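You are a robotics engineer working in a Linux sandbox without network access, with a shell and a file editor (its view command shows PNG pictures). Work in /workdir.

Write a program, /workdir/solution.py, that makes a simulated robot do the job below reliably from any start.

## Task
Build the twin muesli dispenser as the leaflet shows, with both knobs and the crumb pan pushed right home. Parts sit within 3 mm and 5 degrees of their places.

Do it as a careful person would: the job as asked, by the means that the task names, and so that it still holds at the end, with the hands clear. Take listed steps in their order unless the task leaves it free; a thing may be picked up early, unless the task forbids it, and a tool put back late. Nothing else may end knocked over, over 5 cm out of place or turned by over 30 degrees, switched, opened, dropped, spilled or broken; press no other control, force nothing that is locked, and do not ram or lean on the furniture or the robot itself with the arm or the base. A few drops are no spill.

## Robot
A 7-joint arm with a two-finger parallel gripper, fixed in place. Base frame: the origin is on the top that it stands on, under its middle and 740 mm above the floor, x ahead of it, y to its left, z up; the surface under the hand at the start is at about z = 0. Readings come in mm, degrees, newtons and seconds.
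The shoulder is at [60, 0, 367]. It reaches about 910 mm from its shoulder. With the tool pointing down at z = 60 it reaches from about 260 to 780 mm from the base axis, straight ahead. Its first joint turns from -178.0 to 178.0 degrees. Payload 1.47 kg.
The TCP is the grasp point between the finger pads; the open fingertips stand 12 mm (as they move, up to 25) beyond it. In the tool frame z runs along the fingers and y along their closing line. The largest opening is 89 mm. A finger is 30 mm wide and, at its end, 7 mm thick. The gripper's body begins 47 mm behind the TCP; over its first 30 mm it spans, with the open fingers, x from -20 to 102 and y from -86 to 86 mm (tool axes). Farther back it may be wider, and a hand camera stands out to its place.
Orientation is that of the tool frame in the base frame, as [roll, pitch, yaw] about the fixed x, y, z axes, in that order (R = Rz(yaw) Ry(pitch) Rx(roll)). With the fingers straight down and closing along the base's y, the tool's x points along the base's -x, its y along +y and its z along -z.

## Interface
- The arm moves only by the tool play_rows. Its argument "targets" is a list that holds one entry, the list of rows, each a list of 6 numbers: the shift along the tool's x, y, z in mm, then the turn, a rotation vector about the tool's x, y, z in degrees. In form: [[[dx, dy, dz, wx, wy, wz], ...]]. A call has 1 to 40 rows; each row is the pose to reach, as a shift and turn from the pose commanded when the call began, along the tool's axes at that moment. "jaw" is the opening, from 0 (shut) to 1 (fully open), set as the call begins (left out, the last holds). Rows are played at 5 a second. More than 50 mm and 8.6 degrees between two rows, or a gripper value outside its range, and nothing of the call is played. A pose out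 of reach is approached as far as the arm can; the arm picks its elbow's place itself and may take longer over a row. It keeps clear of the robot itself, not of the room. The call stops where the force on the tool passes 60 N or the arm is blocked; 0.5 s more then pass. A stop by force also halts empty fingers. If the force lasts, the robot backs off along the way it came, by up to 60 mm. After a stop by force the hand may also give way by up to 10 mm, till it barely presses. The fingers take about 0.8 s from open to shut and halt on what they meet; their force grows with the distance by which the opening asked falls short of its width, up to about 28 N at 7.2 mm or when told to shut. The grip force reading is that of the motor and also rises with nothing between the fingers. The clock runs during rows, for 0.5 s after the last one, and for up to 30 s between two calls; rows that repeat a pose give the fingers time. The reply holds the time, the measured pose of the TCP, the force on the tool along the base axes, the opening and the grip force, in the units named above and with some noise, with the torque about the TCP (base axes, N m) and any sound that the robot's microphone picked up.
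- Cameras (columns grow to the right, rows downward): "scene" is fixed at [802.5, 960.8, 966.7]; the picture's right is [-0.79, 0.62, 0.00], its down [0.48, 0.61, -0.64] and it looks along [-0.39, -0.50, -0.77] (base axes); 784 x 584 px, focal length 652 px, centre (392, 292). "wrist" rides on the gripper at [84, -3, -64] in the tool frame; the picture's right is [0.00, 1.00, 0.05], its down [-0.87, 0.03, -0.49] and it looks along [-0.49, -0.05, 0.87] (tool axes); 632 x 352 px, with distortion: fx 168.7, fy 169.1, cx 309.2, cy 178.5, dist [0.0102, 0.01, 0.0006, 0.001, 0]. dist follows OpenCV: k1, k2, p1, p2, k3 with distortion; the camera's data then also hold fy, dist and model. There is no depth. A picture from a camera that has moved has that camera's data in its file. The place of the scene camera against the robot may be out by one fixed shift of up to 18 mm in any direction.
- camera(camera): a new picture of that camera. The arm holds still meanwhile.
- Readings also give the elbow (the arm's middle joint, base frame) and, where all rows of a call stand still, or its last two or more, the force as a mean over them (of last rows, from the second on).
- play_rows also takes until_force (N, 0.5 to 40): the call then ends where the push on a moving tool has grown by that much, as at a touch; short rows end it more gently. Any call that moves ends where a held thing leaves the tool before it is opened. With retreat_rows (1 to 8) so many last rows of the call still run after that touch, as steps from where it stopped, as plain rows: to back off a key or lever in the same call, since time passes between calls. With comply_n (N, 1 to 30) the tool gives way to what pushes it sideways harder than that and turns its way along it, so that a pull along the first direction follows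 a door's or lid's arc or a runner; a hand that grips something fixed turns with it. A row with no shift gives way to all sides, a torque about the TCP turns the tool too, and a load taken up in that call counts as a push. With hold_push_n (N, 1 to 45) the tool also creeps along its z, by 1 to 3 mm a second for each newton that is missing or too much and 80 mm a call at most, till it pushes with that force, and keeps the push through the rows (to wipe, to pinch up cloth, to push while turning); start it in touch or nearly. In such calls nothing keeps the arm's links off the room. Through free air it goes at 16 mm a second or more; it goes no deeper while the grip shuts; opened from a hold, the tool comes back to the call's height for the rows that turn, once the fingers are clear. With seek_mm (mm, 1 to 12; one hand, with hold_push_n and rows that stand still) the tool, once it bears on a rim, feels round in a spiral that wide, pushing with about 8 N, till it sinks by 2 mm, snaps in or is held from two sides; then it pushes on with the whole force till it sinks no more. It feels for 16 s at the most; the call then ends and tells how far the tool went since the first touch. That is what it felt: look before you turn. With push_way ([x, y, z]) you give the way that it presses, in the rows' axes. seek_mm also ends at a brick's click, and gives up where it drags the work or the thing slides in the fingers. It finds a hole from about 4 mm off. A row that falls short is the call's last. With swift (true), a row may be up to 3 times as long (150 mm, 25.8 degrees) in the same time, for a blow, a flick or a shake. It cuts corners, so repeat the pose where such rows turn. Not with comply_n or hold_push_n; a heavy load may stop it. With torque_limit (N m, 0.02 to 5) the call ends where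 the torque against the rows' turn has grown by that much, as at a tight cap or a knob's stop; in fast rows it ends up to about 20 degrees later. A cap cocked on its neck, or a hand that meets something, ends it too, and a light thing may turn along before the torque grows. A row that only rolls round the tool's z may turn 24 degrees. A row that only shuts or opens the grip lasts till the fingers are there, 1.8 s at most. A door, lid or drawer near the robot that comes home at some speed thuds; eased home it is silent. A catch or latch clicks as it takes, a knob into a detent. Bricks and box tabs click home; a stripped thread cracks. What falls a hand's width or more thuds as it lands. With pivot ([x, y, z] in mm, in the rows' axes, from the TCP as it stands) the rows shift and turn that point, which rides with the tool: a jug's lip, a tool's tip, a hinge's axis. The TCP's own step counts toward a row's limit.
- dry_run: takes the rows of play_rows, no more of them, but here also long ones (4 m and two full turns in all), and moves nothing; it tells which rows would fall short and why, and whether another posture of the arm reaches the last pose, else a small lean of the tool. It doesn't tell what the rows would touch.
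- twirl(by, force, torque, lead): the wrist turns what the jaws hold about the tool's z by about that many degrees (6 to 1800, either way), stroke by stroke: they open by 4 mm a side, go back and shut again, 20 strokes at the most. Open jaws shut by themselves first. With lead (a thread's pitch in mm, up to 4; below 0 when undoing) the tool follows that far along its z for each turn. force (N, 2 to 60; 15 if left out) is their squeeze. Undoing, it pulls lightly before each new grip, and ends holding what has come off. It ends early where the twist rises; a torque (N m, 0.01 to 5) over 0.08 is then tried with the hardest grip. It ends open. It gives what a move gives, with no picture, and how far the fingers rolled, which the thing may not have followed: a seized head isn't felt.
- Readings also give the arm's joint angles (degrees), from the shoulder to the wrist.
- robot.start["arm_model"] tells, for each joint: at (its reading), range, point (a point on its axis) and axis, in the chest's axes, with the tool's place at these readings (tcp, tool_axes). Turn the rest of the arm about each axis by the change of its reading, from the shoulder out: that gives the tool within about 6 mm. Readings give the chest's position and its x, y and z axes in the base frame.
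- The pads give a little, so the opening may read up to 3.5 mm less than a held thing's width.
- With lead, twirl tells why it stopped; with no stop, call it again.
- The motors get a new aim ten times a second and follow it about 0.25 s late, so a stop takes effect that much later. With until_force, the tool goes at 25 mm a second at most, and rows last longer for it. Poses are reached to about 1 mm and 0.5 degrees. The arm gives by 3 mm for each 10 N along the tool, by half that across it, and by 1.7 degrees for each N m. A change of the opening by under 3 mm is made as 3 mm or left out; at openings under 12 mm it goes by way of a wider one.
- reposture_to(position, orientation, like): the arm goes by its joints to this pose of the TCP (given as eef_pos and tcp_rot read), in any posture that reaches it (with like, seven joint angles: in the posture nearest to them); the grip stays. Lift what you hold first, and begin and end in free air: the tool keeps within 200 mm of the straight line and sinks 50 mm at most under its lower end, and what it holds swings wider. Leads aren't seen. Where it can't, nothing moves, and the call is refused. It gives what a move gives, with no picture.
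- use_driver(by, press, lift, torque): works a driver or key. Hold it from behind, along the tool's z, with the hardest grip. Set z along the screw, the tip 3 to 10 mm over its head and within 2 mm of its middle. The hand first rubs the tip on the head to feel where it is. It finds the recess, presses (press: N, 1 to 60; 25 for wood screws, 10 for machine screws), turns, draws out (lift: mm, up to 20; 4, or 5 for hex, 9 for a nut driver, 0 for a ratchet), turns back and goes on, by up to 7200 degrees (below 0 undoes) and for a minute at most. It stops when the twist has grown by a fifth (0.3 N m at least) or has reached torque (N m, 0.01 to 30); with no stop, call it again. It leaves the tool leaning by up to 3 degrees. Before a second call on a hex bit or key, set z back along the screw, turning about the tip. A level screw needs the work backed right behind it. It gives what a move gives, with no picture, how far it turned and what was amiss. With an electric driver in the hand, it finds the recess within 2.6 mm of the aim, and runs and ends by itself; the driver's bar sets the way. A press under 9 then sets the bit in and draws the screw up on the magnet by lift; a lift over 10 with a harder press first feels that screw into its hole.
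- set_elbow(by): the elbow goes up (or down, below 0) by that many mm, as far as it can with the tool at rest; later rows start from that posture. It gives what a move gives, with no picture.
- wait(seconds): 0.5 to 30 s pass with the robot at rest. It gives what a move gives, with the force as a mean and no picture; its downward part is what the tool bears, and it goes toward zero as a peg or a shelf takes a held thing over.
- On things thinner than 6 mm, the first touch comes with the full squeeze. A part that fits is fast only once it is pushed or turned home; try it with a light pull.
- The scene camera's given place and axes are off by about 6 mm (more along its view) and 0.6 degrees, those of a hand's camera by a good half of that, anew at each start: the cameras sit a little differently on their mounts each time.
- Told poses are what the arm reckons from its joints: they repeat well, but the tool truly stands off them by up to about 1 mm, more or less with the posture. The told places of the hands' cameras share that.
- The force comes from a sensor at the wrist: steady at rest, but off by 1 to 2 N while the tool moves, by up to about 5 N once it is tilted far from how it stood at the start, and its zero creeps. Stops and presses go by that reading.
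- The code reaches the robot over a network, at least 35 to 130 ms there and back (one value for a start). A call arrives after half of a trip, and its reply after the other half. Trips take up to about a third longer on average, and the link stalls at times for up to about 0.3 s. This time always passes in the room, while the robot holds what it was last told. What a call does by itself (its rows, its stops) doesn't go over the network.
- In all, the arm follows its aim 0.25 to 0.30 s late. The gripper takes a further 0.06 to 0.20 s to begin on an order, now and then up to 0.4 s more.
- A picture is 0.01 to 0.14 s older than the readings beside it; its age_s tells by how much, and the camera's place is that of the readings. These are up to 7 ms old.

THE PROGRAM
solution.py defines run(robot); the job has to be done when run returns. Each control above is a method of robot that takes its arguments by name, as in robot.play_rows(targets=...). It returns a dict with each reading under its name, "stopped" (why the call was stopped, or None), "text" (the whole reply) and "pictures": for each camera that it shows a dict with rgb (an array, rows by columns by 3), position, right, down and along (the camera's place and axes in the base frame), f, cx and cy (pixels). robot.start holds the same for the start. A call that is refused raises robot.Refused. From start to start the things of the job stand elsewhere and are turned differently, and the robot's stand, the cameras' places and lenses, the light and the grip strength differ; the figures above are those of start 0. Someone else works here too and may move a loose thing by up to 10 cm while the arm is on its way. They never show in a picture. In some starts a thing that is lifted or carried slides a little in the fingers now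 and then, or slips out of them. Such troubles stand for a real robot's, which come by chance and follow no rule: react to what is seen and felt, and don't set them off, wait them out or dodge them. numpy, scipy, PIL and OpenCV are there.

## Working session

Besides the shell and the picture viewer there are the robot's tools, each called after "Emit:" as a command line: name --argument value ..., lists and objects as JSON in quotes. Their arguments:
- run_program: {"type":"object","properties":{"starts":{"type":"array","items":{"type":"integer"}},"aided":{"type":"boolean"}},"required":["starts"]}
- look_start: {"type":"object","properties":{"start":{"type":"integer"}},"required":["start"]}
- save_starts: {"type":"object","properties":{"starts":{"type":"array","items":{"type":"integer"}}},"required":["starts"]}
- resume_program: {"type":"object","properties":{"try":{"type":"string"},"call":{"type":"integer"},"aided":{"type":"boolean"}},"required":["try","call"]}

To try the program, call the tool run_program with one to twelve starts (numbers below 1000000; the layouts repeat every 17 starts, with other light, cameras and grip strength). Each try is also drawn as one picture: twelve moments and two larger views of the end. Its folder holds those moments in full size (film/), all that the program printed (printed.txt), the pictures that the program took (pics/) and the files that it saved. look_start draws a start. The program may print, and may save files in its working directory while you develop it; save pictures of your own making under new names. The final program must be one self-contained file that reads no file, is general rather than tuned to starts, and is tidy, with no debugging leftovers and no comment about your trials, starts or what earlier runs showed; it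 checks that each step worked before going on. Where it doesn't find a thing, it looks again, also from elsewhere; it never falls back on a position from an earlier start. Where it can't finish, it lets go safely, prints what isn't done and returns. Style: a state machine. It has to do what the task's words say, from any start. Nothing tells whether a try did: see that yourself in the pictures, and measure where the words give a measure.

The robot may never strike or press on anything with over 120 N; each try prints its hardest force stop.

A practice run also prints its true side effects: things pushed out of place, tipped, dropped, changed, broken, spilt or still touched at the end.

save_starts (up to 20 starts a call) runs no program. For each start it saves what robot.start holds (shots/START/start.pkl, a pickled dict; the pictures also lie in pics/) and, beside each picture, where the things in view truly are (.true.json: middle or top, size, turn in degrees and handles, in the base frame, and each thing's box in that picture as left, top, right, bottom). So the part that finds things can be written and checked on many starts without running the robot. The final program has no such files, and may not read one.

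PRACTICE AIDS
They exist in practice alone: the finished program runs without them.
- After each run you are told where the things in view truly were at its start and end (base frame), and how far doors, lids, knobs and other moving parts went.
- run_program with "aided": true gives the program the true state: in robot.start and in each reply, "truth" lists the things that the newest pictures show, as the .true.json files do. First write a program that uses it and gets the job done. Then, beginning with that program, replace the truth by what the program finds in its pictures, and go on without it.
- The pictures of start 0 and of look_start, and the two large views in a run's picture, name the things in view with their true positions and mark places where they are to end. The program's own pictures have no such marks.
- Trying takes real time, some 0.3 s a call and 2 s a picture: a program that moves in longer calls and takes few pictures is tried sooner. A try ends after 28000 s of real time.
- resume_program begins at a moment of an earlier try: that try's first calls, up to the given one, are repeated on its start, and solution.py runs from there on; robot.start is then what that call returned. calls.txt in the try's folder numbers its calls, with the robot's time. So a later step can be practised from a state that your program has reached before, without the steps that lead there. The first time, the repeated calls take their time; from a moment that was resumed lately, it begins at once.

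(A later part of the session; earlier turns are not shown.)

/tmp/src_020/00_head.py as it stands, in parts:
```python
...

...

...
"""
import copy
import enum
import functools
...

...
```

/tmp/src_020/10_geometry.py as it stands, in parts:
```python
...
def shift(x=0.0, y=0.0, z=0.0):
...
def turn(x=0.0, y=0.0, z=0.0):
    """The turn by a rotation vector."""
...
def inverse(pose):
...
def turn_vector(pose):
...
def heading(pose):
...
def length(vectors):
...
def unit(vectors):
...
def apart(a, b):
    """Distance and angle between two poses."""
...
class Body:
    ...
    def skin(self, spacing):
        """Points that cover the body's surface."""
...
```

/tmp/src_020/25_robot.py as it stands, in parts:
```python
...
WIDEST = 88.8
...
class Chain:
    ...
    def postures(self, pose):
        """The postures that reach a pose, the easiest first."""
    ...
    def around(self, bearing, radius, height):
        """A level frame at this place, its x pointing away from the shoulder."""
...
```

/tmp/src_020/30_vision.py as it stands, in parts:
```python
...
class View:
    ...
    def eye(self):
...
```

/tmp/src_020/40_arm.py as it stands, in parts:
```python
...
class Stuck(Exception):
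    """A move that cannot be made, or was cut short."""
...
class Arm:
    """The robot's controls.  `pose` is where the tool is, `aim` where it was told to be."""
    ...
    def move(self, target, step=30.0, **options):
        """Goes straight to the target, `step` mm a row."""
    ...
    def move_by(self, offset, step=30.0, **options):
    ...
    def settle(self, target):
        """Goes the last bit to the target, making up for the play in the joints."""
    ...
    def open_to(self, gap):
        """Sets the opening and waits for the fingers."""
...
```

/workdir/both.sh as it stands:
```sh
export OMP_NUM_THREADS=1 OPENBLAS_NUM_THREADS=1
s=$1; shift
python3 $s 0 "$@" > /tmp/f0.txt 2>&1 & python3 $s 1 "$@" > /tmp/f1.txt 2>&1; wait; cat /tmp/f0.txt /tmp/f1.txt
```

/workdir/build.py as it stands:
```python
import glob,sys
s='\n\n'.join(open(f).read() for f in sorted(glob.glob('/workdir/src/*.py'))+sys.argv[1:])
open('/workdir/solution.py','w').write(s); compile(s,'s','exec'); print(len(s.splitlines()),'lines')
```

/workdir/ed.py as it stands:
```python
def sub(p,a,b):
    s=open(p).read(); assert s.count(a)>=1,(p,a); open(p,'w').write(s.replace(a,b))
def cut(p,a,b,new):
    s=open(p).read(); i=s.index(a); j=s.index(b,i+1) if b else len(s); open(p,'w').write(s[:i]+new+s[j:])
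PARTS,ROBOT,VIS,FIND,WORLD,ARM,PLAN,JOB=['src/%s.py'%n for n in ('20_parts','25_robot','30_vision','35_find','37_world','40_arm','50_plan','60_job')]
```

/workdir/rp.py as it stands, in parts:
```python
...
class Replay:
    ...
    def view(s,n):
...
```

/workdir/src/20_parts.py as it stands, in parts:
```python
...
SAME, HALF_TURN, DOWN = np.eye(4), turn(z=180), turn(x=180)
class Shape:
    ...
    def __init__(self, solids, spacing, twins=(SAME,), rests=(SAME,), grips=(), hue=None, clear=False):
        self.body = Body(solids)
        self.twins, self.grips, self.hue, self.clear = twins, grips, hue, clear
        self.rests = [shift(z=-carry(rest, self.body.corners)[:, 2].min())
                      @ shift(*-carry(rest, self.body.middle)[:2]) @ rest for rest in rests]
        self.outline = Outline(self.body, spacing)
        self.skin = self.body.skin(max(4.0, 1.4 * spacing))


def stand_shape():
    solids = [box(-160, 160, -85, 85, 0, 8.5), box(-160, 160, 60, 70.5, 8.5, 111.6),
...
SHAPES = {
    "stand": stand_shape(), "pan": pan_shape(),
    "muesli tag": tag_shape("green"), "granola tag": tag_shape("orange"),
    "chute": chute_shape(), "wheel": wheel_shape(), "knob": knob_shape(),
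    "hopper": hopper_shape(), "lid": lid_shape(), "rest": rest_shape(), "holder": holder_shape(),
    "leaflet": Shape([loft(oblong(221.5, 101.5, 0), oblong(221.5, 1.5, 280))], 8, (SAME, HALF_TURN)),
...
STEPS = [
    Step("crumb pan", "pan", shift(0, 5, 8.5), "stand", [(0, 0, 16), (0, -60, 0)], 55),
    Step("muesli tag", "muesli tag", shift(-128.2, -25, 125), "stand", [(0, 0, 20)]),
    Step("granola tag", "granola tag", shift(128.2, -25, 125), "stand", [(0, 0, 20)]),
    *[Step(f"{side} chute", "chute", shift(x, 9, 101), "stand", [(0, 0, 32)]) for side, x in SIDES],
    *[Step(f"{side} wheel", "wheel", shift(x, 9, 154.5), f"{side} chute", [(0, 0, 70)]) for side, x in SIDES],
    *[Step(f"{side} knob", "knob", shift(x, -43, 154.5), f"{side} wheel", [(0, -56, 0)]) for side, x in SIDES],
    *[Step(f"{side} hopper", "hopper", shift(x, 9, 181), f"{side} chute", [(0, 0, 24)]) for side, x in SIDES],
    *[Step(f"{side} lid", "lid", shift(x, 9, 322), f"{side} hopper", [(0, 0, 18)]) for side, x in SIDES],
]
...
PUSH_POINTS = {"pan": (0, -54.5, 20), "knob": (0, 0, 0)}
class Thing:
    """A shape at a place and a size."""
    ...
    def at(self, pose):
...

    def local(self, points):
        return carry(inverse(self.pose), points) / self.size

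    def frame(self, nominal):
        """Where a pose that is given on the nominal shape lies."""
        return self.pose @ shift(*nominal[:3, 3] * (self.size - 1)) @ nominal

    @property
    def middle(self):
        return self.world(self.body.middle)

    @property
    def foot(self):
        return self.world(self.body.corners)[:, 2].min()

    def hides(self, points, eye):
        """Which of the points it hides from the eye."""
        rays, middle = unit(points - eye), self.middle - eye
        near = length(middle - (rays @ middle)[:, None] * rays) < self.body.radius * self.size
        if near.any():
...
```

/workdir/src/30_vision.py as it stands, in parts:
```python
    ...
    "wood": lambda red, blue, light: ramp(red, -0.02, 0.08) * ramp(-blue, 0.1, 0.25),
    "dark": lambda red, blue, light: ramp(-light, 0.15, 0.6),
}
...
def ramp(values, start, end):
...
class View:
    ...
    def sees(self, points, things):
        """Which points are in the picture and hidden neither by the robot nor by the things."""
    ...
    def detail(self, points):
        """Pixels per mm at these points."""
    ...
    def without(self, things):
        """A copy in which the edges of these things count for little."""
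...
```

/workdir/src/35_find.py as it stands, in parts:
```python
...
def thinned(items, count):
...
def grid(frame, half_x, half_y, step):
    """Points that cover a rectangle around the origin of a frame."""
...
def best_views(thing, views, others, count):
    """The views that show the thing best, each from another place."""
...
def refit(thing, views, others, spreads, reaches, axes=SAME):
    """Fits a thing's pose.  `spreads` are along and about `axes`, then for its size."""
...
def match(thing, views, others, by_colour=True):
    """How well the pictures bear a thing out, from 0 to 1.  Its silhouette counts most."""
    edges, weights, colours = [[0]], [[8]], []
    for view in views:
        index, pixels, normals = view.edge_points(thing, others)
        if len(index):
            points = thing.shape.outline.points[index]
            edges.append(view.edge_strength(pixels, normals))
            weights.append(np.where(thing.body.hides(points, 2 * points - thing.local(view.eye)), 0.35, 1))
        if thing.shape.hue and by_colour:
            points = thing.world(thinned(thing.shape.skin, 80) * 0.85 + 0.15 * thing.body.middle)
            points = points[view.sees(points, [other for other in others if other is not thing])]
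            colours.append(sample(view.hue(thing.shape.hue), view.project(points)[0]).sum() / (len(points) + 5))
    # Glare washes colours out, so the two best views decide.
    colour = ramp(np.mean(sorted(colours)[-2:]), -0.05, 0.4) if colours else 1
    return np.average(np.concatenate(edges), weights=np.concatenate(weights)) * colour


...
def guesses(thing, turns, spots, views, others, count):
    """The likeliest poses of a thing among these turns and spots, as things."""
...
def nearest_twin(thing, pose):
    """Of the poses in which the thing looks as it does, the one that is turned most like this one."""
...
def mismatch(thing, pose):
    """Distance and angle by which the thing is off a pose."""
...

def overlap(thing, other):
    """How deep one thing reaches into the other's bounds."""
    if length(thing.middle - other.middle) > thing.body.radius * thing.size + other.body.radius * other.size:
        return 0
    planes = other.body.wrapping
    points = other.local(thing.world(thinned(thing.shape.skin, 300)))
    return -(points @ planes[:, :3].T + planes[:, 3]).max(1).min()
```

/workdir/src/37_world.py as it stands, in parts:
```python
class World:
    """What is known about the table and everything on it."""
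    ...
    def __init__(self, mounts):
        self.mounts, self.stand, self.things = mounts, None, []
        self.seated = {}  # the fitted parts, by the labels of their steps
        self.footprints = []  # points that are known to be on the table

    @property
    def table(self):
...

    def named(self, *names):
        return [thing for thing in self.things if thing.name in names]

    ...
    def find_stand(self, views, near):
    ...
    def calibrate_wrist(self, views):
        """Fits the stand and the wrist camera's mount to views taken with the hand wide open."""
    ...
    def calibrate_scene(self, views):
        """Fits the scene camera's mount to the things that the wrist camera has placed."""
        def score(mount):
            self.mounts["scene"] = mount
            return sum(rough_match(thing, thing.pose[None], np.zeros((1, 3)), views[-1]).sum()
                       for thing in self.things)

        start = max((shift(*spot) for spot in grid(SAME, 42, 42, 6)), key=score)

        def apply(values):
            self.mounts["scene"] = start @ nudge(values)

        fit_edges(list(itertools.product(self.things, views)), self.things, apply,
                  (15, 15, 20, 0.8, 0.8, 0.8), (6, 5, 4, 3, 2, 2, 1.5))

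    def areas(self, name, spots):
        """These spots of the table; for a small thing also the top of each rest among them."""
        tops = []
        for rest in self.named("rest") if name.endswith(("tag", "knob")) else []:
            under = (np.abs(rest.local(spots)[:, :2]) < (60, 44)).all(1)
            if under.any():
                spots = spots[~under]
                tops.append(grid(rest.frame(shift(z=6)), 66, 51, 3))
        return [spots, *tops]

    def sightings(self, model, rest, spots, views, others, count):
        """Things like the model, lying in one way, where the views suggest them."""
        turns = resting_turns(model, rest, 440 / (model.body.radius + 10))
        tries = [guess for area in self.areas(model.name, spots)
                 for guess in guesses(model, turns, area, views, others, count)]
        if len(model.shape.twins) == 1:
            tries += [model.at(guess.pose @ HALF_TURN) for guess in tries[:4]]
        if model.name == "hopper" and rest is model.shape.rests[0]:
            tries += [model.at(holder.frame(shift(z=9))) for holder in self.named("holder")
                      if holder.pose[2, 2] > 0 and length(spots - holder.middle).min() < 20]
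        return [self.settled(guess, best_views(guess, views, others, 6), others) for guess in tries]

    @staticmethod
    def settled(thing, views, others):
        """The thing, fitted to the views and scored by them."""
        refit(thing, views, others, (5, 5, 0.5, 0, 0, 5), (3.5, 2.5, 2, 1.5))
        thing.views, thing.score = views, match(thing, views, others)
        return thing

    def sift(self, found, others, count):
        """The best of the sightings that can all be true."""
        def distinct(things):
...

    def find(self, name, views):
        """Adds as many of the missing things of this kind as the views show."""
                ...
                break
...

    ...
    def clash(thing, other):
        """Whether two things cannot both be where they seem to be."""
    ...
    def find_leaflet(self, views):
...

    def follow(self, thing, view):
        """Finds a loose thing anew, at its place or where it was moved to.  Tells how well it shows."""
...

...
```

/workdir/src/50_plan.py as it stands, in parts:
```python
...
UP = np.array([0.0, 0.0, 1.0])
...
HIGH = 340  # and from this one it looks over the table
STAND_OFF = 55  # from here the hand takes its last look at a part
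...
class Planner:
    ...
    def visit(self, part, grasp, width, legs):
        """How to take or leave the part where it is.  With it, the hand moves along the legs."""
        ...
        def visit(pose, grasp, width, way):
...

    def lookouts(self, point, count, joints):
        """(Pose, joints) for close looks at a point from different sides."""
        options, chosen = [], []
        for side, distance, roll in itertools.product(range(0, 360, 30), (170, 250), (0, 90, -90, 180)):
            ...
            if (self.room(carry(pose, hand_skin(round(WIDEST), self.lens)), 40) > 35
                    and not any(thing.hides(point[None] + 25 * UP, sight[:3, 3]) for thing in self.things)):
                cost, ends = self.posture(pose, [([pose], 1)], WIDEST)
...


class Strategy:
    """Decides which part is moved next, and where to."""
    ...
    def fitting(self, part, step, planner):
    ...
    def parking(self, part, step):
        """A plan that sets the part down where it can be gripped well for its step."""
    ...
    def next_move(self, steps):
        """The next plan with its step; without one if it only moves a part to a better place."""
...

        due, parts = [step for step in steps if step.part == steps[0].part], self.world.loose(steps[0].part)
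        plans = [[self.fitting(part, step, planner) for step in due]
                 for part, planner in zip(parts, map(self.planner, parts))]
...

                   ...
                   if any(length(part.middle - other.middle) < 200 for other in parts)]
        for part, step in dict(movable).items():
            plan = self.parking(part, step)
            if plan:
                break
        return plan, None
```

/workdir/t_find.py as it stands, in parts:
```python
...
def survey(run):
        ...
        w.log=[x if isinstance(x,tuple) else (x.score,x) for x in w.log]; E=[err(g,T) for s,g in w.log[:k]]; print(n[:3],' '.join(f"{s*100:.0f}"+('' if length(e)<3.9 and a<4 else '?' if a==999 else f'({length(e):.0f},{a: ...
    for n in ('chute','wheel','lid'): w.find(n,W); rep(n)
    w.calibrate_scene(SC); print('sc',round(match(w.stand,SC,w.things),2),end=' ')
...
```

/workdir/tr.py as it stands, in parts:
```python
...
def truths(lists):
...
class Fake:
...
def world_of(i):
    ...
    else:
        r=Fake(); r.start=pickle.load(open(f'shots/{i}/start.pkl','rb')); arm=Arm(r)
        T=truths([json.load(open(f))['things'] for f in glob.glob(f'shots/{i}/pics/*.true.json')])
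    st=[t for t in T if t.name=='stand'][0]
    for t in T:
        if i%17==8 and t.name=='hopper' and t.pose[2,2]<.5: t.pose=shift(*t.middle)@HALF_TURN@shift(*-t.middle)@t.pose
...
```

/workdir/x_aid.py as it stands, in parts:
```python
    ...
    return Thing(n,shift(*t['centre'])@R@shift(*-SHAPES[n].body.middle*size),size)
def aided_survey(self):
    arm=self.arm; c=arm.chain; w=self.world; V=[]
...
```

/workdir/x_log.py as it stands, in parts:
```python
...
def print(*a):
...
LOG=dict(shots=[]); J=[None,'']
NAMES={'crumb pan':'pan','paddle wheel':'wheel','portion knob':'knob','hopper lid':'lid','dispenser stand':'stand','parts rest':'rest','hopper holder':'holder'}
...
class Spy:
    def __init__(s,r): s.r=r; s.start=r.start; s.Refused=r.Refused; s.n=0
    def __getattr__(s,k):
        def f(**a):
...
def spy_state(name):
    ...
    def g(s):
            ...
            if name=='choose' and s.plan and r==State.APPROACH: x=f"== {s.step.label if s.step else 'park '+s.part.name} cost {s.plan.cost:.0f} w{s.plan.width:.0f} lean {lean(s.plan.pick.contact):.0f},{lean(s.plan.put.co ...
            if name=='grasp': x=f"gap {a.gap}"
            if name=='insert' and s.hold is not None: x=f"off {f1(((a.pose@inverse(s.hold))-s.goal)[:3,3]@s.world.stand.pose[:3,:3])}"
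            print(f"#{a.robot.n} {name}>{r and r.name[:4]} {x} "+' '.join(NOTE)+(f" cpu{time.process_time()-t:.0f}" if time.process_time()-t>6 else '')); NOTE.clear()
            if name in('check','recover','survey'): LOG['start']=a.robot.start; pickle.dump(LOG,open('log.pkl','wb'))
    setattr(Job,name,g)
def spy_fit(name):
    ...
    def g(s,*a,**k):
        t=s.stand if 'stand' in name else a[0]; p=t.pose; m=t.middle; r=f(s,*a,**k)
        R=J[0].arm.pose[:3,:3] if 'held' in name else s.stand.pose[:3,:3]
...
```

```bash
cd /workdir && export OMP_NUM_THREADS=1 OPENBLAS_NUM_THREADS=1 && python3 - <<'E'
from ed import *
# colours from points inside the body
sub(PARTS,"        self.skin = self.body.skin(max(4.0, 1.4 * spacing))\n","""        self.skin = self.body.skin(max(4.0, 1.4 * spacing))
        cloud = np.random.default_rng(0).uniform(self.skin.min(0), self.skin.max(0), (600, 3))
        self.core = cloud[self.body.distance(cloud) < 0][:60]
""")
sub(FIND,"            points = thing.world(thinned(thing.shape.skin, 80) * 0.85 + 0.15 * thing.body.middle)\n","            points = thing.world(thing.shape.core)\n")
sub(FIND,"    # Glare washes colours out, so the two best views decide.\n    colour = ramp(np.mean(sorted(colours)[-2:]), -0.05, 0.4)","    # Glare washes colours out, so the best views decide.\n    colour = ramp(np.mean(sorted(colours)[-3:]), -0.05, 0.28)")
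sub(VIS,"ramp(-light, 0.15, 0.6),","ramp(-light, 0.15, 0.6) * 0.45,")
sub(PARTS,'''"stand", [(0, 0, 20)]''','''"stand", [(0, 0, 26)]''')
sub(PARTS,"[(0, 0, 32)]","[(0, 0, 38)]"); sub(PARTS,"[(0, 0, 70)]","[(0, 0, 76)]"); sub(PARTS,"[(0, 0, 24)]","[(0, 0, 28)]"); sub(PARTS,"[(0, 0, 18)]","[(0, 0, 22)]"); sub(PARTS,"[(0, 0, 16), (0, -60, 0)]","[(0, 0, 22), (0, -60, 0)]")
sub(PARTS,"shift(x, -43, 154.5)","shift(x, -42, 154.5)")

cut(WORLD,"    STOCK =","    def __init__",'''    # In the order in which they are sought: the plainest first.
    STOCK = {"chute": 2, "wheel": 2, "lid": 2, "leaflet": 1, "pan": 1, "rest": 2, "holder": 2,
             "hopper": 2, "knob": 2, "muesli tag": 1, "granola tag": 1}
    SURE, LIKELY, FAINT = 0.5, 0.36, 0.27  # levels of `match`

''')
sub(WORLD,"[(0, 0, 20)]","[(0, 0, 25)]")
sub(WORLD,'''        thing.views, thing.score = views, match(thing, views, others)
        return thing''','''        thing.views, thing.score = views, match(thing, views, others)
        return thing''')
sub(WORLD,'''        return [self.settled(guess, best_views(guess, views, others, 6), others) for guess in tries]''','''        shown = [(guess, best_views(guess, views, others, 6)) for guess in tries]
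        return [self.settled(guess, best, others) for guess, best in shown if len(best) > min(2, len(views) / 4)]''')
cut(WORLD,"    def find(self, name","    @staticmethod\n    def clash",'''    def find(self, name, views, spots, others, count):
        """Up to so many things of one kind that the views show at these spots."""
        model, found = Thing(name, SAME, self.stand.size), []
        views = [view.without(others) for view in views]
        for rest in model.shape.rests:
            found = self.sift(found + self.sightings(model, rest, spots, views, others, 4 + 3 * count), others, count)
            if sum(thing.score > self.SURE for thing in found) == count:
                break
        return [thing for thing in found if thing.score > self.FAINT]

    def find_missing(self, views):
        """Adds the missing things that the views show, and returns them."""
        known, spots = len(self.things), grid(self.stand.pose @ shift(y=30), 650, 320, 5)
        for name in self.missing():
            usable = [view for view in views if view.camera == "wrist" or self.scene_known]
            if name == "leaflet":
                self.calibrate_scene([view for view in views if view.camera == "scene"])
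                self.find_leaflet(views)
            else:
                self.things += self.find(name, usable, spots, self.things, self.STOCK[name] - len(self.named(name)))
        return self.things[known:]

    def confirm(self, thing, views):
        """Keeps a doubtful thing only if closer views show it, and as they show it."""
        self.things.remove(thing)
        found = self.find(thing.name, views + thing.views, self.near(thing, 24, 3), self.things, 1)
        self.things += [thing for thing in found if thing.score > self.LIKELY]

    def near(self, thing, reach, step):
        """Spots of the table around a thing."""
        return grid(shift(*thing.middle[:2], self.table), reach, reach, step)

''')
sub(WORLD,"        self.footprints = []  # points that are known to be on the table\n","        self.footprints = []  # points that are known to be on the table\n        self.scene_known = False  # whether the scene camera's mount has been fitted\n")
sub(WORLD,"                  (15, 15, 20, 0.8, 0.8, 0.8), (6, 5, 4, 3, 2, 2, 1.5))\n","                  (15, 15, 20, 0.8, 0.8, 0.8), (6, 5, 4, 3, 2, 2, 1.5))\n        self.scene_known = True\n")
cut(WORLD,"    def follow(self",None,'''    def follow(self, thing, views):
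        """Finds a loose thing anew, at its place or where it was moved to.  Tells how well it shows."""
        others = self.others(thing)
        thing.views = views + best_views(thing, thing.views, others, 3)
        refit(thing, thing.views, others, (3, 3, 0, 0, 0, 3), (4, 3, 2, 1.5))
        thing.score = match(thing, views, others, by_colour=False)
        if thing.score < self.SURE:
            self.relocate(thing, views)
        return thing.score

    def relocate(self, thing, views):
        """Moves a thing to a place nearby if the views show it much better there."""
        for moved in self.find(thing.name, views, self.near(thing, 112, 4), self.others(thing), 1):
            if (moved.score > max(thing.score + 0.1, self.LIKELY)
                    and (thing.score < self.LIKELY or self.clash(moved, thing))):
                thing.pose, thing.views, thing.score = nearest_twin(moved, thing.pose), moved.views, moved.score

    def follow_others(self, part, views):
        """Finds the other loose things that have been moved.  Tells whether there are any."""
        moved = False
        for thing in self.things:
            if thing is not part and thing not in self.built and thing.name != "leaflet":
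                points, others, pose = thing.world(thing.shape.core), self.others(thing), thing.pose
                showing = [view for view in views if view.sees(points, others).mean() * view.detail(thing.middle) > 0.35]
                thing.score = max((match(thing, [view], others, by_colour=False) for view in showing), default=1)
                if thing.score < self.FAINT:
                    self.relocate(thing, views)
                    moved |= thing.pose is not pose
        return moved

    def follow_held(self, part, views):
        """Finds out whether the part has slid or swung between the pads.  Tells how well it shows."""
        tool, others = views[0].robot_parts[0].pose, self.others(part)
        pads = tool @ shift(z=15) @ turn(y=np.degrees(np.arctan2(-tool[2, 0], -tool[2, 2])))
        spreads, found = (0.1, 0.05, 2, 0.1, 1.5, 3 if part.name == "lid" else 0.1), []
        for slide, swing in itertools.product((0, 5, 10), (0, -7, 7)):
            guess = part.at(pads @ shift(z=slide) @ turn(y=swing) @ inverse(pads) @ part.pose)
            refit(guess, views, others, spreads, (4, 3, 2, 1.5), pads)
            found.append((match(guess, views, others, by_colour=False) - 0.005 * sum(mismatch(guess, part.pose)), guess))
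        score, best = max(found, key=lambda entry: entry[0])
        self.seen = best.pose  # DEV
        if score > max(self.LIKELY, match(part, views, others, by_colour=False)) and max(mismatch(best, part.pose)) > 1.3:
            part.pose = best.pose
        return score

    def follow_stand(self, views):
        """Finds the stand anew, with all that is fitted to it: it slides easily."""
        others, stand = self.others(self.stand), self.stand.at(self.stand.pose)
        refit(stand, views, others, (3, 3, 0, 0, 0, 1.5), (7, 5, 3, 2, 1.5))
        score = match(stand, views, others)
        if score < self.SURE:
            others = [thing for thing in self.things if thing not in self.built]
            turns = [turn(z=heading(stand.pose) + angle) for angle in range(-40, 41, 2)]
            for guess in guesses(stand, turns, self.near(stand, 112, 4), views, [], 4):
                refit(guess, views, others, (3, 3, 0, 0, 0, 1.5), (7, 5, 3, 2, 1.5))
                if match(guess, views, others) > score + 0.08:
                    stand, score = guess, match(guess, views, others)
        if score > self.LIKELY:
            slide = stand.pose @ inverse(self.stand.pose)
            for thing in self.built:
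                thing.pose = slide @ thing.pose
        return score

    def follow_seated(self, part, step, views):
        """Finds how a part sits at or near its seat.  Tells how well it shows."""
        seat, way, others, found = self.seat(step), unit(self.legs(step)[-1]), self.others(part), []
        pivot = shift(*part.at(seat).middle - seat[:3, 3]) @ seat
        for out, tilt in ((0, 0), (5, 0), (11, 0), (20, 0), (6, -15), (6, 15)):
            guess = part.at(shift(*way * out) @ pivot @ turn(y=tilt) @ inverse(pivot) @ seat)
            refit(guess, views, others, (2, 2, 2, 2, 2, 2), (4, 3, 2, 1.5))
            found.append((match(guess, views, others, by_colour=False) - 0.004 * sum(misfit(guess, seat)), guess))
        score, best = max(found, key=lambda entry: entry[0])
        part.pose, part.views = best.pose, views
        return score
''')
sub(WORLD,"    def named(self","    @property\n    def built(self):\n        return [self.stand, *self.seated.values()]\n\n    def named(self")
sub(FIND,"def overlap(",'''def misfit(part, seat):
    """The same for a part in its seat, where wheels and knobs are free to spin."""
    distance, angle = mismatch(part, seat)
    if part.name in ("wheel", "knob"):
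        angle = np.degrees(np.arccos(min(1, abs(part.pose[:3, 1] @ seat[:3, 1]))))
    return distance, angle


def overlap(''')
sub(PLAN,'''        plans = [[self.fitting(part, step, planner) for step in due]''','''        if not parts:
            return None, None
        plans = [[self.fitting(part, step, planner) for step in due]''')
sub(PLAN,'''        for part, step in dict(movable).items():
            plan = self.parking(part, step)
            if plan:
                break
        return plan, None''','''        plans = (self.parking(part, step) for part, step in dict(movable).items())
        return next(filter(None, plans), None), None''')
E
cat > src/60_job.py <<'E'
# --------------------------------------------------------------------------
# The job
# --------------------------------------------------------------------------

State = enum.Enum("State", "SURVEY SEARCH CHOOSE APPROACH GRASP CARRY INSERT RELEASE PUSH CHECK "
                           "INSPECT RECOVER FINISH DONE")

TOUCH = 2.2  # newtons that tell of a touch
DRAG = 1.2  # a level push of so many newtons may already slide the stand
GIVE = 0.15  # mm by which the arm gives sideways to each newton
PATIENCE = 7  # troubles with one step before the job is given up


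class Job:
    """The state machine.  Each state is a method that returns the next state."""

    def __init__(self, robot):
        self.arm = Arm(robot)
        self.world = World(self.arm.mounts)
        self.strategy = Strategy(self.arm, self.world)
        self.plan = self.part = None
        self.step = None  # None while a part is only moved to a better place
        self.hold = None  # the tool's pose on the part, while it is held
        self.felt = {}  # by step: how far short of the expected place its part came to a stop
        self.views = []  # the pictures since anything was last moved
        self.way_back = []  # poses that lead back to free air, the nearest last
        self.troubles = Counter()  # by the number of parts that were seated
        self.fumbles = self.sweeps = 0  # troubles with the present grip; sweeps of the table
        self.inspected = False

    def run(self):
        state = State.SURVEY
        while state is not State.DONE:
            try:
                state = getattr(self, state.name.lower())()
            except (Stuck, self.arm.robot.Refused) as trouble:
                print(f"{state.name}: {trouble}")
                self.troubles[len(self.world.seated)] += 1
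                hopeless = max(self.troubles.values()) > PATIENCE + 3
                state = State.FINISH if hopeless else State.RECOVER

    # ---- what the states share

    @property
    def steps_left(self):
        return [step for step in STEPS if step.label not in self.world.seated]

    @property
    def goal(self):
        goals = self.world.goals(self.step) if self.step else [self.plan.goal]
        return min(goals, key=lambda goal: apart(goal, self.plan.goal)[1])

    @property
    def legs(self):
        return self.world.legs(self.step) if self.step else self.plan.put.legs

    @property
    def gripping(self):
        return max(1.2, self.plan.width - 5) < self.arm.gap < self.plan.width + 3.5

    def look(self, *cameras):
        """New pictures, which also tell anew how a held part sits in the hand."""
        if self.hold is None:
            return [self.arm.look(camera) for camera in cameras]
        if not self.gripping:
            raise Stuck(f"the {self.part.name} has slipped")
        self.part.pose = self.arm.pose @ inverse(self.hold)
        views = [self.arm.look(camera) for camera in cameras]
        self.world.follow_held(self.part, views)
        self.hold = inverse(self.part.pose) @ self.arm.pose
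        return views

    def look_down(self, spot, facing, height=HIGH):
        """A picture from above a spot, or from as near to that as the arm gets."""
        chain = self.arm.chain
        bearing, radius = chain.bearing(spot), np.clip(length((spot - chain.shoulder)[:2]), 290, 660)
        for nearer, side in itertools.product((0, 60), (0, -15, 15)):
            pose = chain.around(bearing, radius - nearer, height) @ turn(z=facing + side - bearing) @ DOWN
            for joints in chain.postures(pose)[:1]:
                if self.route(joints):
                    self.travel(pose, joints)
                    return self.look("wrist")
        return []

    def look_closely(self, thing):
        """Pictures of a thing from two sides."""
        views = []
        for pose, joints in self.strategy.planner().lookouts(thing, 2, self.arm.joints):
            if self.route(joints):
                self.travel(pose, joints)
                views += self.look("wrist")
        return views + self.look("scene")

    def sweep(self):
        """Pictures of the whole table from both cameras, from other places each time."""
        world, views = self.world, []
        stagger = (0, 70, -70)[self.sweeps % 3]
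        height = max(HIGH, *(thing.world(thing.body.corners)[:, 2].max() + 80 for thing in world.built))
        self.sweeps += 1
        self.arm.open_to(WIDEST)
        for facing, spots in ((90, [(-380, -20), (-200, -20), (0, -20), (200, -20)]),
                              (-90, [(100, 130), (400, -60), (200, -130), (-20, -130), (-230, -130), (-430, -80)])):
            for x, y in spots:
                spot = world.stand.world((x + stagger, y - abs(stagger) / 2, 0))
                views += self.look_down(spot, heading(world.stand.pose) + facing, height)
                views += self.look("scene") if abs(x) >= 400 else []
        return views

    def route(self, joints):
        """The stops on the way to a posture, round everything that is known."""
        arm, held, load = self.arm, None, np.zeros((0, 3))
        if not self.world.stand:
            return [joints]
        if self.hold is not None:
            held = self.part
            load = held.at(inverse(self.hold)).world(thinned(held.shape.skin, 300))
        return self.strategy.planner(held).route(arm.joints, joints, arm.gap, load)

    def travel(self, pose, joints):
        """Goes to a pose in free air."""
        route = self.route(joints)
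        if not route:
            raise Stuck("there is no clear way")
        self.way_back = []
        for stop in route[:-1]:
            self.arm.swing(stop)
        self.arm.swing(joints, pose)

    def creep(self, end, way, free):
        """Feels along `way` to a little past the place `end`, giving way sideways.

        `free` is the force reading without any touch.  Returns how far short of
        `end` the tool was stopped, or None if nothing stopped it.
        """
        arm, rubs, drags = self.arm, 0, 0
        guided = (end - arm.pose[:3, 3]) @ way - 20
        while True:
            push, short = arm.force - free, (end - arm.pose[:3, 3]) @ way
            against, sideways = -push @ way, push - way * (push @ way)
            sideways *= GIVE * (length(sideways) > 0.8)
            rubs = rubs + 1 if against > TOUCH else 0
            drags = drags + 1 if against > DRAG and abs(way[2]) < 0.5 else 0
            entering = sideways.any() and short > 3
            if rubs > (2 if entering else 0) or drags > (5 if entering else 2):
                return short
            if short < -5:
                return None
            stride = 0 if rubs else 1 if against > 1 else np.clip(short - 1.5, 1.2, 8 if short < guided else 2.2)
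            arm.move_by(sideways + stride * way)

    def sits(self, part, step, views):
        """Whether the pictures show the part right in its seat."""
        score = self.world.follow_seated(part, step, views)
        distance, angle = misfit(part, self.world.seat(step))
        part.score = score
        return score > World.FAINT and distance < 3.5 and angle < 5

    # ---- the states

    def survey(self):
        """Finds the stand, and from it how the hand's camera really sits."""
        arm, world, chain = self.arm, self.world, self.arm.chain
        arm.move_by(max(0, HIGH + 20 - arm.pose[2, 3]) * UP, jaw=1.0)
        scene = arm.look("scene")
        centre = scene.eye - scene.told[:3, 2] * scene.eye[2] / scene.told[2, 2]
        radius, views = length((centre - chain.shoulder)[:2]) + 20, []
        for side in (-15, 10, 40, -45, 70, -75):
            spot = chain.around(chain.bearing(centre) + side, radius, 0)
            views += self.look_down(spot[:3, 3], heading(spot))
            if len(views) > 1 and world.find_stand(views, spot[:3, 3]):
                break
        else:
            return State.FINISH
        spot = world.stand.world((-30, -40, 0))
        for side in (-110, 0, 110):
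            views += self.look_down(spot, chain.bearing(spot) + side, world.table + 240)
        self.views = views + self.sweep()
        world.calibrate_wrist([view for view in self.views if view.camera == "wrist"])
        return State.SEARCH

    def search(self):
        """Finds whatever is missing, with a closer look where the pictures leave a doubt."""
        world = self.world
        views, self.views = self.views or self.sweep(), []
        for thing in world.find_missing(views):
            if thing.score < World.SURE:
                world.confirm(thing, self.look_closely(thing))
        world.footprints += [thing.world(thing.body.corners) for thing in world.things]
        missing = [name for name in world.missing() if SHAPES[name].grips]
        if missing and self.troubles[len(world.seated)] < 3:
            raise Stuck(f"not found: {', '.join(missing)}")
        return State.CHOOSE

    def choose(self):
        """Picks the next part, its grip and its way."""
        if not self.steps_left:
            return State.FINISH if self.inspected else State.INSPECT
        self.plan, self.step = self.strategy.next_move(self.steps_left)
        if not self.plan:
            return State.FINISH
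        self.part, self.fumbles = self.plan.part, 0
        return State.APPROACH

    def approach(self):
        """Brings the open fingers around the part, looking at it again on the way."""
        arm, world, part, pick = self.arm, self.world, self.part, self.plan.pick

        def contact(views):
            if world.follow(part, views) < World.FAINT and len(views) > 1:
                world.things.remove(part)
                raise Stuck(f"the {part.name} is gone")
            pose = part.pose @ self.plan.take
            if max(apart(pose, pick.contact)) > 6:
                raise Stuck(f"the {part.name} is not where it was")
            return pose

        self.strategy.shunned.append(pick.contact)
        self.travel(*pick.empty)
        arm.open_to(pick.opening)
        views = self.look("wrist", "scene")
        if world.follow_others(part, views):
            raise Stuck("something has been moved")
        contact(views)
        self.way_back = [pick.empty[0]]
        arm.move(shift(*pick.back) @ pick.contact)
        close = shift(*0.7 * pick.back) @ contact(self.look("wrist"))
        self.way_back.append(arm.aim)
        arm.move(close, 10)
        arm.settle(close)
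        arm.move_by(-0.7 * pick.back, 4, until_force=5)
        contact(self.look("wrist"))
        return State.GRASP

    def grasp(self):
        """Shuts the fingers and lifts the part clear."""
        arm, plan = self.arm, self.plan
        arm.open_to(0)
        if not self.gripping:
            arm.open_to(plan.pick.opening)
            raise Stuck(f"the fingers did not close on the {self.part.name}")
        # The pads centre and square the part, but leave it as it is in their own plane.
        off = inverse(self.part.pose @ plan.take) @ arm.pose
        self.hold = plan.hold @ shift(*off[:3, 3] * (1, 0, 1)) @ turn(y=turn_vector(off)[1])
        self.part.views, self.way_back = [], [plan.pick.loaded[0]]
        for leg in plan.pick.legs:
            arm.move_by(leg, 6)
        arm.move(plan.pick.loaded[0], 20)
        return State.CARRY

    def carry(self):
        """Takes the part to just outside its seat."""
        arm, put, world = self.arm, self.plan.put, self.world
        self.travel(*put.loaded)
        views = self.look("wrist", "scene")
        if self.step:
            world.follow_stand(views)
        if max(apart(self.goal @ self.hold, put.contact)) > 9:
            raise Stuck("the stand or the part has shifted")
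        self.way_back = [put.loaded[0]]
        for offset in np.cumsum(self.legs, 0)[::-1]:
            arm.move(shift(*offset) @ self.goal @ self.hold, 15)
            self.way_back.append(arm.aim)
        views = [views[0], self.look("wrist", "scene")[0]]
        if self.step:
            world.follow_stand(views)
            if self.step.into in world.seated:
                refit(world.seated[self.step.into], views, world.things, (0.6, 0.6, 0, 0, 0, 0.6), (4, 3, 2, 1.5))
        return State.INSERT

    def insert(self):
        """Feels the part into its seat.  Where it meets the rim, tries a little to each side."""
        arm, step, leg, target = self.arm, self.step, self.legs[0], self.goal @ self.hold
        way, level = -unit(leg), abs(leg[2]) < 0.1
        if level:
            target = shift(z=np.clip(self.felt.get(step.into, 0), -2, 2)) @ target
        arm.settle(shift(*leg + 3 * way) @ target)
        free, across = arm.force, self.world.stand.pose[:3, 0]
        for x, y in ((0, 1), (0, -1), (1, 0), (-1, 0), (1, 1), (-1, -1), (1, -1), (-1, 1), (0, 0)):
            short = self.creep(target[:3, 3], way, free)
            if not self.gripping or (short is None and not level):
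                break
            if short is None or short < (np.clip(0.23 * length(leg), 5, 8) if step else 10):
                if step and short is not None:
                    self.felt[step.label] = short
                arm.move_by(-0.5 * way)
                return State.RELEASE
            arm.move_by(-4 * way)
            arm.settle(shift(*1.5 * (x * across + y * np.cross(way, across)) - (short + 3) * way) @ target)
        raise Stuck(f"the {self.part.name} does not go in")

    def release(self):
        """Opens the fingers and draws them away."""
        arm, put, step = self.arm, self.plan.put, self.step
        self.part.pose, self.hold = arm.pose @ inverse(self.hold), None
        arm.open_to(put.opening)
        self.way_back = [put.empty[0]]
        arm.move_by(put.back, 10)
        self.views = self.look("wrist")
        arm.move(put.empty[0])
        if step and step.part in PUSH_POINTS and (step.short or self.felt.get(step.label, 0) > 1.5):
            return State.PUSH
        return State.CHECK

    def push(self):
        """Pushes the pan or a knob home with the shut fingertips."""
        arm, part, world = self.arm, self.part, self.world
        world.follow_stand(self.views)
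        way = world.stand.pose[:3, 1]
        home = part.at(world.seat(self.step)).world(PUSH_POINTS[part.name])
        stroke = max(1, (home - part.world(PUSH_POINTS[part.name])) @ way) * way
        push = self.strategy.planner(part).push(home - stroke, stroke)
        if not push:
            return State.CHECK
        arm.open_to(0)
        self.travel(*push.empty)
        self.way_back = [push.empty[0]]
        arm.move(shift(*push.back) @ push.contact, 15)
        self.way_back.append(arm.aim)
        self.creep(push.contact[:3, 3] + stroke, way, arm.force)
        arm.move(self.way_back.pop(), 10)
        self.views = self.look("wrist")
        arm.move(push.empty[0])
        return State.CHECK

    def check(self):
        """Makes sure that the part sits right; if it does not, it counts as loose again."""
        world, part, step = self.world, self.part, self.step
        self.views += self.look("wrist", "scene")
        if not step:
            part.pose = self.plan.goal
            world.follow(part, self.views)
            self.troubles[len(world.seated)] += 0.5
            return State.RECOVER
        world.follow_stand(self.views)
        if self.sits(part, step, self.views) or self.sits(part, step, self.views + self.look_closely(part)):
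            part.pose, world.seated[step.label] = world.seat(step), part
            return State.CHOOSE
        return self.mend()

    def mend(self):
        """The state that sees to a part that does not sit right."""
        world, part = self.world, self.part
        print(f"the {self.step.label} does not sit right")
        self.troubles[len(world.seated)] += 1
        off = (part.middle - part.at(world.seat(self.step)).middle) @ world.stand.pose[:3, :3]
        if part.name in PUSH_POINTS and length(off[::2]) < 4 and self.troubles[len(world.seated)] < 4:
            return State.PUSH
        if part.score < World.FAINT:
            world.things.remove(part)
        return State.RECOVER

    def inspect(self):
        """Looks the finished dispenser over once more."""
        world, self.inspected, self.views = self.world, True, []
        self.arm.open_to(WIDEST)
        for x in (-110, 110):
            self.views += self.look_down(world.stand.world((x, -130, 0)), heading(world.stand.pose) - 90, 260)
            self.views += self.look("scene")
        world.follow_stand(self.views)
        for step in STEPS:
            part = world.seated[step.label]
            if not self.sits(part.at(part.pose), step, self.views):
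                print(f"the {step.label} may have shifted")
        return State.FINISH

    def recover(self):
        """Backs out into free air, and decides how to go on."""
        arm, world = self.arm, self.world
        weary = self.troubles[len(world.seated)] > PATIENCE
        self.views = []
        if self.hold is not None:
            arm.open_to(0)
            if not self.gripping:
                if self.way_back and self.step and apart(arm.pose, self.plan.put.contact)[0] < 60:
                    return State.RELEASE
                self.hold = None
                world.things.remove(self.part)
        while self.way_back:
            arm.move(self.way_back.pop(), 10)
        if self.hold is not None:
            return self.carry_on(weary)
        if weary:
            return State.FINISH
        if not world.scene_known:
            return State.SURVEY
        return State.SEARCH if any(SHAPES[name].grips for name in world.missing()) else State.CHOOSE

    def carry_on(self, weary):
        """Plans anew where the held part goes: to its seat, or else back to where it was."""
        plan, planner = self.plan, self.strategy.planner(self.part)
        self.fumbles += 1
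        put = planner.visit(self.part.at(self.goal), self.hold, plan.width, self.legs)
        if not put or weary or self.fumbles > 2:
            plan, self.step = plan._replace(goal=plan.pick.contact @ inverse(plan.take)), None
            put = planner.visit(self.part.at(plan.goal), self.hold, plan.width, plan.pick.legs) or plan.pick
        self.plan = plan._replace(put=put)
        return State.CARRY

    def finish(self):
        """Sets down what is still held, takes the hand clear, and tells how far the job got."""
        arm = self.arm
        if self.hold is not None:
            with contextlib.suppress(Stuck):
                arm.move_by((self.world.table - arm.pose[2, 3]) * UP, 5, until_force=4)
            with contextlib.suppress(Stuck):
                arm.open_to(self.plan.pick.opening)
                arm.move_by(-STAND_OFF * arm.pose[:3, 2], 10)
        with contextlib.suppress(Stuck):
            arm.move_by(60 * UP, 5, until_force=8)
        if self.steps_left:
            print("Not fitted:", ", ".join(step.label for step in self.steps_left))
        else:
            print("The dispenser is built.")
        return State.DONE


def run(robot):
    Job(robot).run()
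E
python3 - <<'E'
from ed import *
sub('src/00_head.py',"import copy\n","import contextlib\nimport copy\n")
sub(PLAN,'''    def lookouts(self, point, count, joints):
        """(Pose, joints) for close looks at a point from different sides."""
        options, chosen = [], []''','''    def lookouts(self, subject, count, joints):
        """(Pose, joints) for close looks at a thing from different sides."""
        options, chosen, point = [], [], subject.middle
        others = [thing for thing in self.things if thing is not subject and not thing.shape.clear]''')
sub(PLAN,"sight[:3, 3]) for thing in self.things)):","sight[:3, 3]) for thing in others)):")
s=open('x_log.py').read()
s=s.replace("            if name=='grasp':","            if name=='search': x=judge(s.world)\n            if name=='grasp':")
s=s.replace("if name in('check','recover','survey')","if name in('check','recover','survey','search')")
s=s.replace("NOTE=[]\n","NOTE=[]\n"+open('x_aid.py').read().split('def aided_survey')[0].split('\n',1)[1]+'''def judge(w):
    T=[t for x in LOG['shots'][-40:] for t in x['truth'] or [] if 'centre' in t]; o=[]
    for t in w.things:
        d=min([length(t.middle-x['centre']) for x in T if NAMES.get(x['name'],x['name'])==t.name]+[999])
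        if d>4 and t.name not in('leaflet','holder') or t.score<.5 and t.shape.grips: o.append(f"{t.name}:{d:.0f}mm|{t.score*100:.0f}")
    return ' '.join(o)+f' missing {w.missing()}'
''')
s=s.replace("p=t.pose; m=t.middle; r=f(s,*a,**k)","p=s.seat(a[1]) if 'seat' in name else t.pose; m=t.at(p).middle; r=f(s,*a,**k)")
open('x_log.py','w').write(s)
E
sed -i "s/for n in ('chute','wheel','lid'): w.find(n,W); rep(n)/new=w.find_missing(V); print(' '.join(f'{g.name[:3]}{g.score*100:.0f}'+('' if length(err(g,T)[0])<4.5 and err(g,T)[1]<4 else f'({length(err(g,T)[0]):.0f},{err(g,T)[1]:.0f})') for g in new),w.missing(),end=' ')/; /w.calibrate_scene(SC)/d; /w.find_leaflet(V)/d; /for n in w.missing/d; /if n!='leaflet'/d" t_find.py; sh both.sh t_find.py
```

```text
34: chu74 chu71 whe68 whe63 lid89 lid81 lea0(8,0) pan67 res60 res60 hol81 hol77 hop51 hop47 kno61 kno61 mue57 gra58 [] t 82
36: chu71 chu67 whe64 whe64 lid87 lid85 lea0 pan68 res63 res63 hol70 hol62 hop52 hop44 kno63 kno59 mue70 gra52(5,2) [] t 87
38: chu72 chu70 whe60 whe59 lid86 lid85 lea0(25,0) pan68 res65 res54 hol75 hol74 hop53 hop39 kno54(276,129) kno54 mue39 gra47 [] t 88
42: chu69 chu69 whe62 whe54 lid89 lid86 lea0(18,0) pan67 res60 res52 hol81 hol78 hop48 hop46 kno49 kno47 mue36 gra36 [] t 95
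47: chu75 chu65 whe62 whe59 lid89 lid81 lea0(1730,999) pan69 res63 res63 hol79(752,180) hol75 hop55(1,48) hop45 kno63 kno58 mue64 gra55 [] t 81
49: chu66 chu66 whe66 whe61 lid90 lid71 lea0(6,0) pan66 res63 res63 hol71 hol67 hop50 hop41 kno59 kno54 mue57 gra67 [] t 82
35: chu75 chu71 whe64 whe62 lid86 lid84 lea0(5,1) pan69 res60 res60 hol82 hol70 hop53 hop46 kno75 kno62 mue64 gra51 [] t 87
37: chu73 chu66 whe68 whe61 lid89 lid82 lea0(17,1) pan69 res67 res65 hol84 hol72 hop46 hop46 kno56 kno50 mue55 gra55 [] t 90
39: chu65 chu57 whe65 whe57 lid87 lid83 lea0(22,0) pan69 res65 res65 hol80 hol70 hop52 hop43 kno65 kno60 mue56 gra43 [] t 90
46: chu67 chu65 whe54 whe54 lid87 lid85 lea0(1730,999) pan67 res61 res56 hol86(717,180) hol58 hop50 hop38(9,1) kno55 kno52 mue55 gra45(8,2) [] t 83
48: chu68 chu66 whe63 whe61 lid88 lid77 lea0 pan71 res65 res64 hol73 hol56 hop50 hop45 kno70 kno61 mue46 gra57 [] t 81
50: chu77 chu74 whe66 whe62 lid90 lid83 lea0(7,1) pan69 res66 res65 hol80 hol80 hop49 hop45 kno64 kno62 mue47 gra48 [] t 86
```

```bash
cd /workdir && export OMP_NUM_THREADS=1 OPENBLAS_NUM_THREADS=1 && python3 - <<'E'
from ed import *
sub(WORLD,'''    @staticmethod
    def settled(thing, views, others):
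        """The thing, fitted to the views and scored by them."""''','''    def settled(self, thing, views, others):
        """The thing, fitted to the views and scored by them."""''')
sub(WORLD,'''match(thing, views, others)
        return thing
''','''match(thing, views, others)
        if thing.name.endswith(self.SMALL) and thing.foot < self.table + 3:
            thing.score *= 0.85  # the wide table offers many chance likenesses
        return thing
''')
sub(WORLD,'name.endswith(("tag", "knob"))','name.endswith(self.SMALL)')
sub(WORLD,'    SURE, LIKELY, FAINT','    SMALL = "tag", "knob"\n    SURE, LIKELY, FAINT')
s=open('tr.py').read()
s=s.replace("""    else:
        r=Fake(); r.start=pickle.load(open(f'shots/{i}/start.pkl','rb')); arm=Arm(r)
        T=truths([json.load(open(f))['things'] for f in glob.glob(f'shots/{i}/pics/*.true.json')])
""","""    else:
        r=Fake(); r.start=pickle.load(open(f'runs/021_start{i+34}/log.pkl','rb'))['start']; arm=Arm(r)
        T=[Thing(*x) for x in pickle.load(open(f'runs/021_start{i+34}/world.pkl','rb'))[0]]
""")
open('tr.py','w').write(s)
E
python3 build.py x_log.py; (python3 t_plan.py 0 1 2 3 4 5 6 7 8 > /tmp/p0.txt 2>&1 &) ; (python3 t_plan.py 13 16 9 10 11 12 14 15 > /tmp/p1.txt 2>&1 &)
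```

```text
2110 lines
```

Emit:
run_program --starts '[34,38,39]' --aided true

```text
start 34: the program ran to its end; ended at 1013 s after 748 calls; force stops 0; side effects: none; picture: runs/022_start34/film.png
truly, at the start (base frame, mm): crumb pan middle [487.0, 317.0, 18.0], turned 94.0 degrees; muesli tag middle [508.0, 535.0, 29.0], turned -99.0 degrees; chute middle [187.0, 66.0, 48.0], turned 81.0 degrees; paddle wheel middle [311.0, 96.0, 20.0], turned 88.0 degrees; portion knob middle [404.0, -4.0, 22.0], turned -13.0 degrees; hopper middle [279.0, -138.0, 76.0], turned 178.0 degrees; hopper lid middle [491.0, 124.0, 16.0], turned -84.0 degrees; granola tag middle [454.0, -48.0, 29.0], turned 166.0 degrees; chute middle [152.0, 374.0, 48.0], turned -112.0 degrees; paddle wheel middle [370.0, 565.0, 20.0], turned 113.0 degrees; portion knob middle [471.0, 473.0, 22.0], turned 86.0 degrees; hopper middle [364.0, 784.0, 76.0], turned 178.0 degrees; hopper lid middle [526.0, 645.0, 16.0], turned 0.0 degrees; dispenser stand middle [300.0, 313.0, 70.0], turned 84.0 degrees; leaflet middle [52.0, 719.0, 133.0], turned 82.0 degrees
truly, at the end (base frame, mm): crumb pan middle [295.0, 315.0, 28.0], turned 84.0 degrees; muesli tag middle [309.0, 180.0, 151.0], turned -97.0 degrees; chute middle [297.0, 383.0, 151.0], turned 84.0 degrees; paddle wheel middle [295.0, 383.0, 158.0], turned -96.0 degrees; portion knob middle [312.0, 382.0, 158.0], turned 84.0 degrees; hopper middle [297.0, 383.0, 261.0], turned -96.0 degrees; hopper lid middle [296.0, 383.0, 347.0], turned -96.0 degrees; granola tag middle [338.0, 441.0, 151.0], turned 84.0 degrees; chute middle [282.0, 245.0, 151.0], turned -97.0 degrees; paddle wheel middle [280.0, 246.0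, 158.0], turned 83.0 degrees; portion knob middle [297.0, 244.0, 158.0], turned 83.0 degrees; hopper middle [282.0, 246.0, 261.0], turned -96.0 degrees; hopper lid middle [281.0, 245.0, 347.0], turned 84.0 degrees; dispenser stand middle [300.0, 313.0, 70.0], turned 84.0 degrees; parts rest middle [476.0, 512.0, 11.0], turned 86.0 degrees; hopper holder middle [307.0, 656.0, 11.0], turned 60.0 degrees
APPROACH: the pan is not where it was
the right wheel may have shifted
The dispenser is built.

start 38: the program ran to its end; ended at 315 s after 170 calls; force stops 0; side effects: none; picture: runs/022_start38/film.png
truly, at the start (base frame, mm): crumb pan middle [451.0, 376.0, 10.0], turned 75.0 degrees; muesli tag middle [319.0, -105.0, 20.0], turned -154.0 degrees; chute middle [119.0, 417.0, 38.0], turned 114.0 degrees; paddle wheel middle [217.0, 175.0, 12.0], turned 90.0 degrees; portion knob middle [479.0, 587.0, 14.0], turned -116.0 degrees; hopper middle [395.0, 13.0, 34.0], turned -98.0 degrees; hopper lid middle [461.0, 126.0, 9.0], turned 67.0 degrees; granola tag middle [446.0, 541.0, 20.0], turned -121.0 degrees; chute middle [279.0, 588.0, 38.0], turned 144.0 degrees; paddle wheel middle [365.0, 577.0, 12.0], turned 77.0 degrees; portion knob middle [390.0, -111.0, 14.0], turned -144.0 degrees; hopper middle [184.0, 693.0, 64.0], turned 178.0 degrees; hopper lid middle [490.0, 696.0, 9.0], turned 12.0 degrees; dispenser stand middle [274.0, 382.0, 58.0], turned 84.0 degrees; parts rest middle [461.0, 555.0, 4.0], turned -116.0 degrees
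truly, at the end (base frame, mm): crumb pan middle [416.0, 744.0, 10.0], turned 117.0 degrees; muesli tag middle [319.0, -105.0, 20.0], turned -154.0 degrees; chute middle [119.0, 417.0, 38.0], turned 114.0 degrees; paddle wheel middle [217.0, 175.0, 12.0], turned 90.0 degrees; portion knob middle [348.0, 926.0, 14.0], turned -79.0 degrees; hopper middle [489.0, 431.0, 34.0], turned -111.0 degrees; hopper lid middle [506.0, 612.0, 9.0], turned 109.0 degrees; granola tag middle [382.0, 870.0, 1.0], turned -154.0 degrees; chute middle [279.0, 588.0, 38.0], turned 144.0 degrees; paddle wheel middle [-28.0, 416.0, 12.0], turned -139.0 degrees; portion knob middle [390.0, -111.0, 14.0], turned -144.0 degrees; hopper middle [184.0, 693.0, 64.0], turned 178.0 degrees; hopper lid middle [506.0, 801.0, 9.0], turned -49.0 degrees; dispenser stand middle [274.0, 382.0, 58.0], turned 84.0 degrees; leaflet middle [24.0, 800.0, 125.0], turned 85.0 degrees
SEARCH: the arm fell short
APPROACH: something has been moved
APPROACH: the pan is gone
APPROACH: something has been moved
APPROACH: the wheel is not where it was
Not fitted: crumb pan, muesli tag, granola tag, left chute, right chute, left wheel, right wheel, left knob, right knob, left hopper, right hopper, left lid, right lid

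start 39: the program ran to its end; ended at 1030 s after 811 calls; force stops 0; side effects: none; picture: runs/022_start39/film.png
truly, at the start (base frame, mm): crumb pan middle [417.0, -303.0, 17.0], turned 35.0 degrees; muesli tag middle [281.0, -413.0, 28.0], turned 39.0 degrees; chute middle [42.0, -213.0, 46.0], turned -15.0 degrees; paddle wheel middle [114.0, -275.0, 19.0], turned 71.0 degrees; portion knob middle [231.0, -445.0, 21.0], turned 30.0 degrees; hopper middle [-38.0, -331.0, 82.0], turned -154.0 degrees; hopper lid middle [28.0, -509.0, 16.0], turned -13.0 degrees; granola tag middle [650.0, -171.0, 28.0], turned -126.0 degrees; chute middle [313.0, 5.0, 46.0], turned -119.0 degrees; paddle wheel middle [537.0, -108.0, 19.0], turned 42.0 degrees; portion knob middle [602.0, -209.0, 21.0], turned 45.0 degrees; hopper middle [527.0, 93.0, 74.0], turned -67.0 degrees; hopper lid middle [807.0, -18.0, 16.0], turned 38.0 degrees; dispenser stand middle [318.0, -154.0, 68.0], turned 34.0 degrees; parts rest middle [631.0, -184.0, 11.0], turned 45.0 degrees; hopper holder middle [613.0, 12.0, 11.0], turned 64.0 degrees
truly, at the end (base frame, mm): crumb pan middle [314.0, -150.0, 27.0], turned 34.0 degrees; muesli tag middle [224.0, -243.0, 146.0], turned 34.0 degrees; chute middle [255.0, -184.0, 147.0], turned 34.0 degrees; paddle wheel middle [254.0, -183.0, 153.0], turned -146.0 degrees; portion knob middle [263.0, -197.0, 153.0], turned 34.0 degrees; hopper middle [255.0, -184.0, 254.0], turned 34.0 degrees; hopper lid middle [368.0, -107.0, 337.0], turned -146.0 degrees; granola tag middle [436.0, -102.0, 146.0], turned -146.0 degrees; chute middle [368.0, -108.0, 147.0], turned -146.0 degrees; paddle wheel middle [366.0, -107.0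, 153.0], turned 34.0 degrees; portion knob middle [375.0, -121.0, 153.0], turned 34.0 degrees; hopper middle [368.0, -108.0, 254.0], turned -146.0 degrees; hopper lid middle [254.0, -184.0, 337.0], turned 34.0 degrees; dispenser stand middle [318.0, -154.0, 68.0], turned 34.0 degrees; parts rest middle [631.0, -184.0, 11.0], turned 45.0 degrees; hopper holder middle [613.0, 12.0, 11.0], turned 64.0 degrees
APPROACH: something has been moved
INSERT: the hopper does not go in
the left chute may have shifted
the right wheel may have shifted
the right knob may have shifted
the left lid may have shifted
the right lid may have shifted
The dispenser is built.
```

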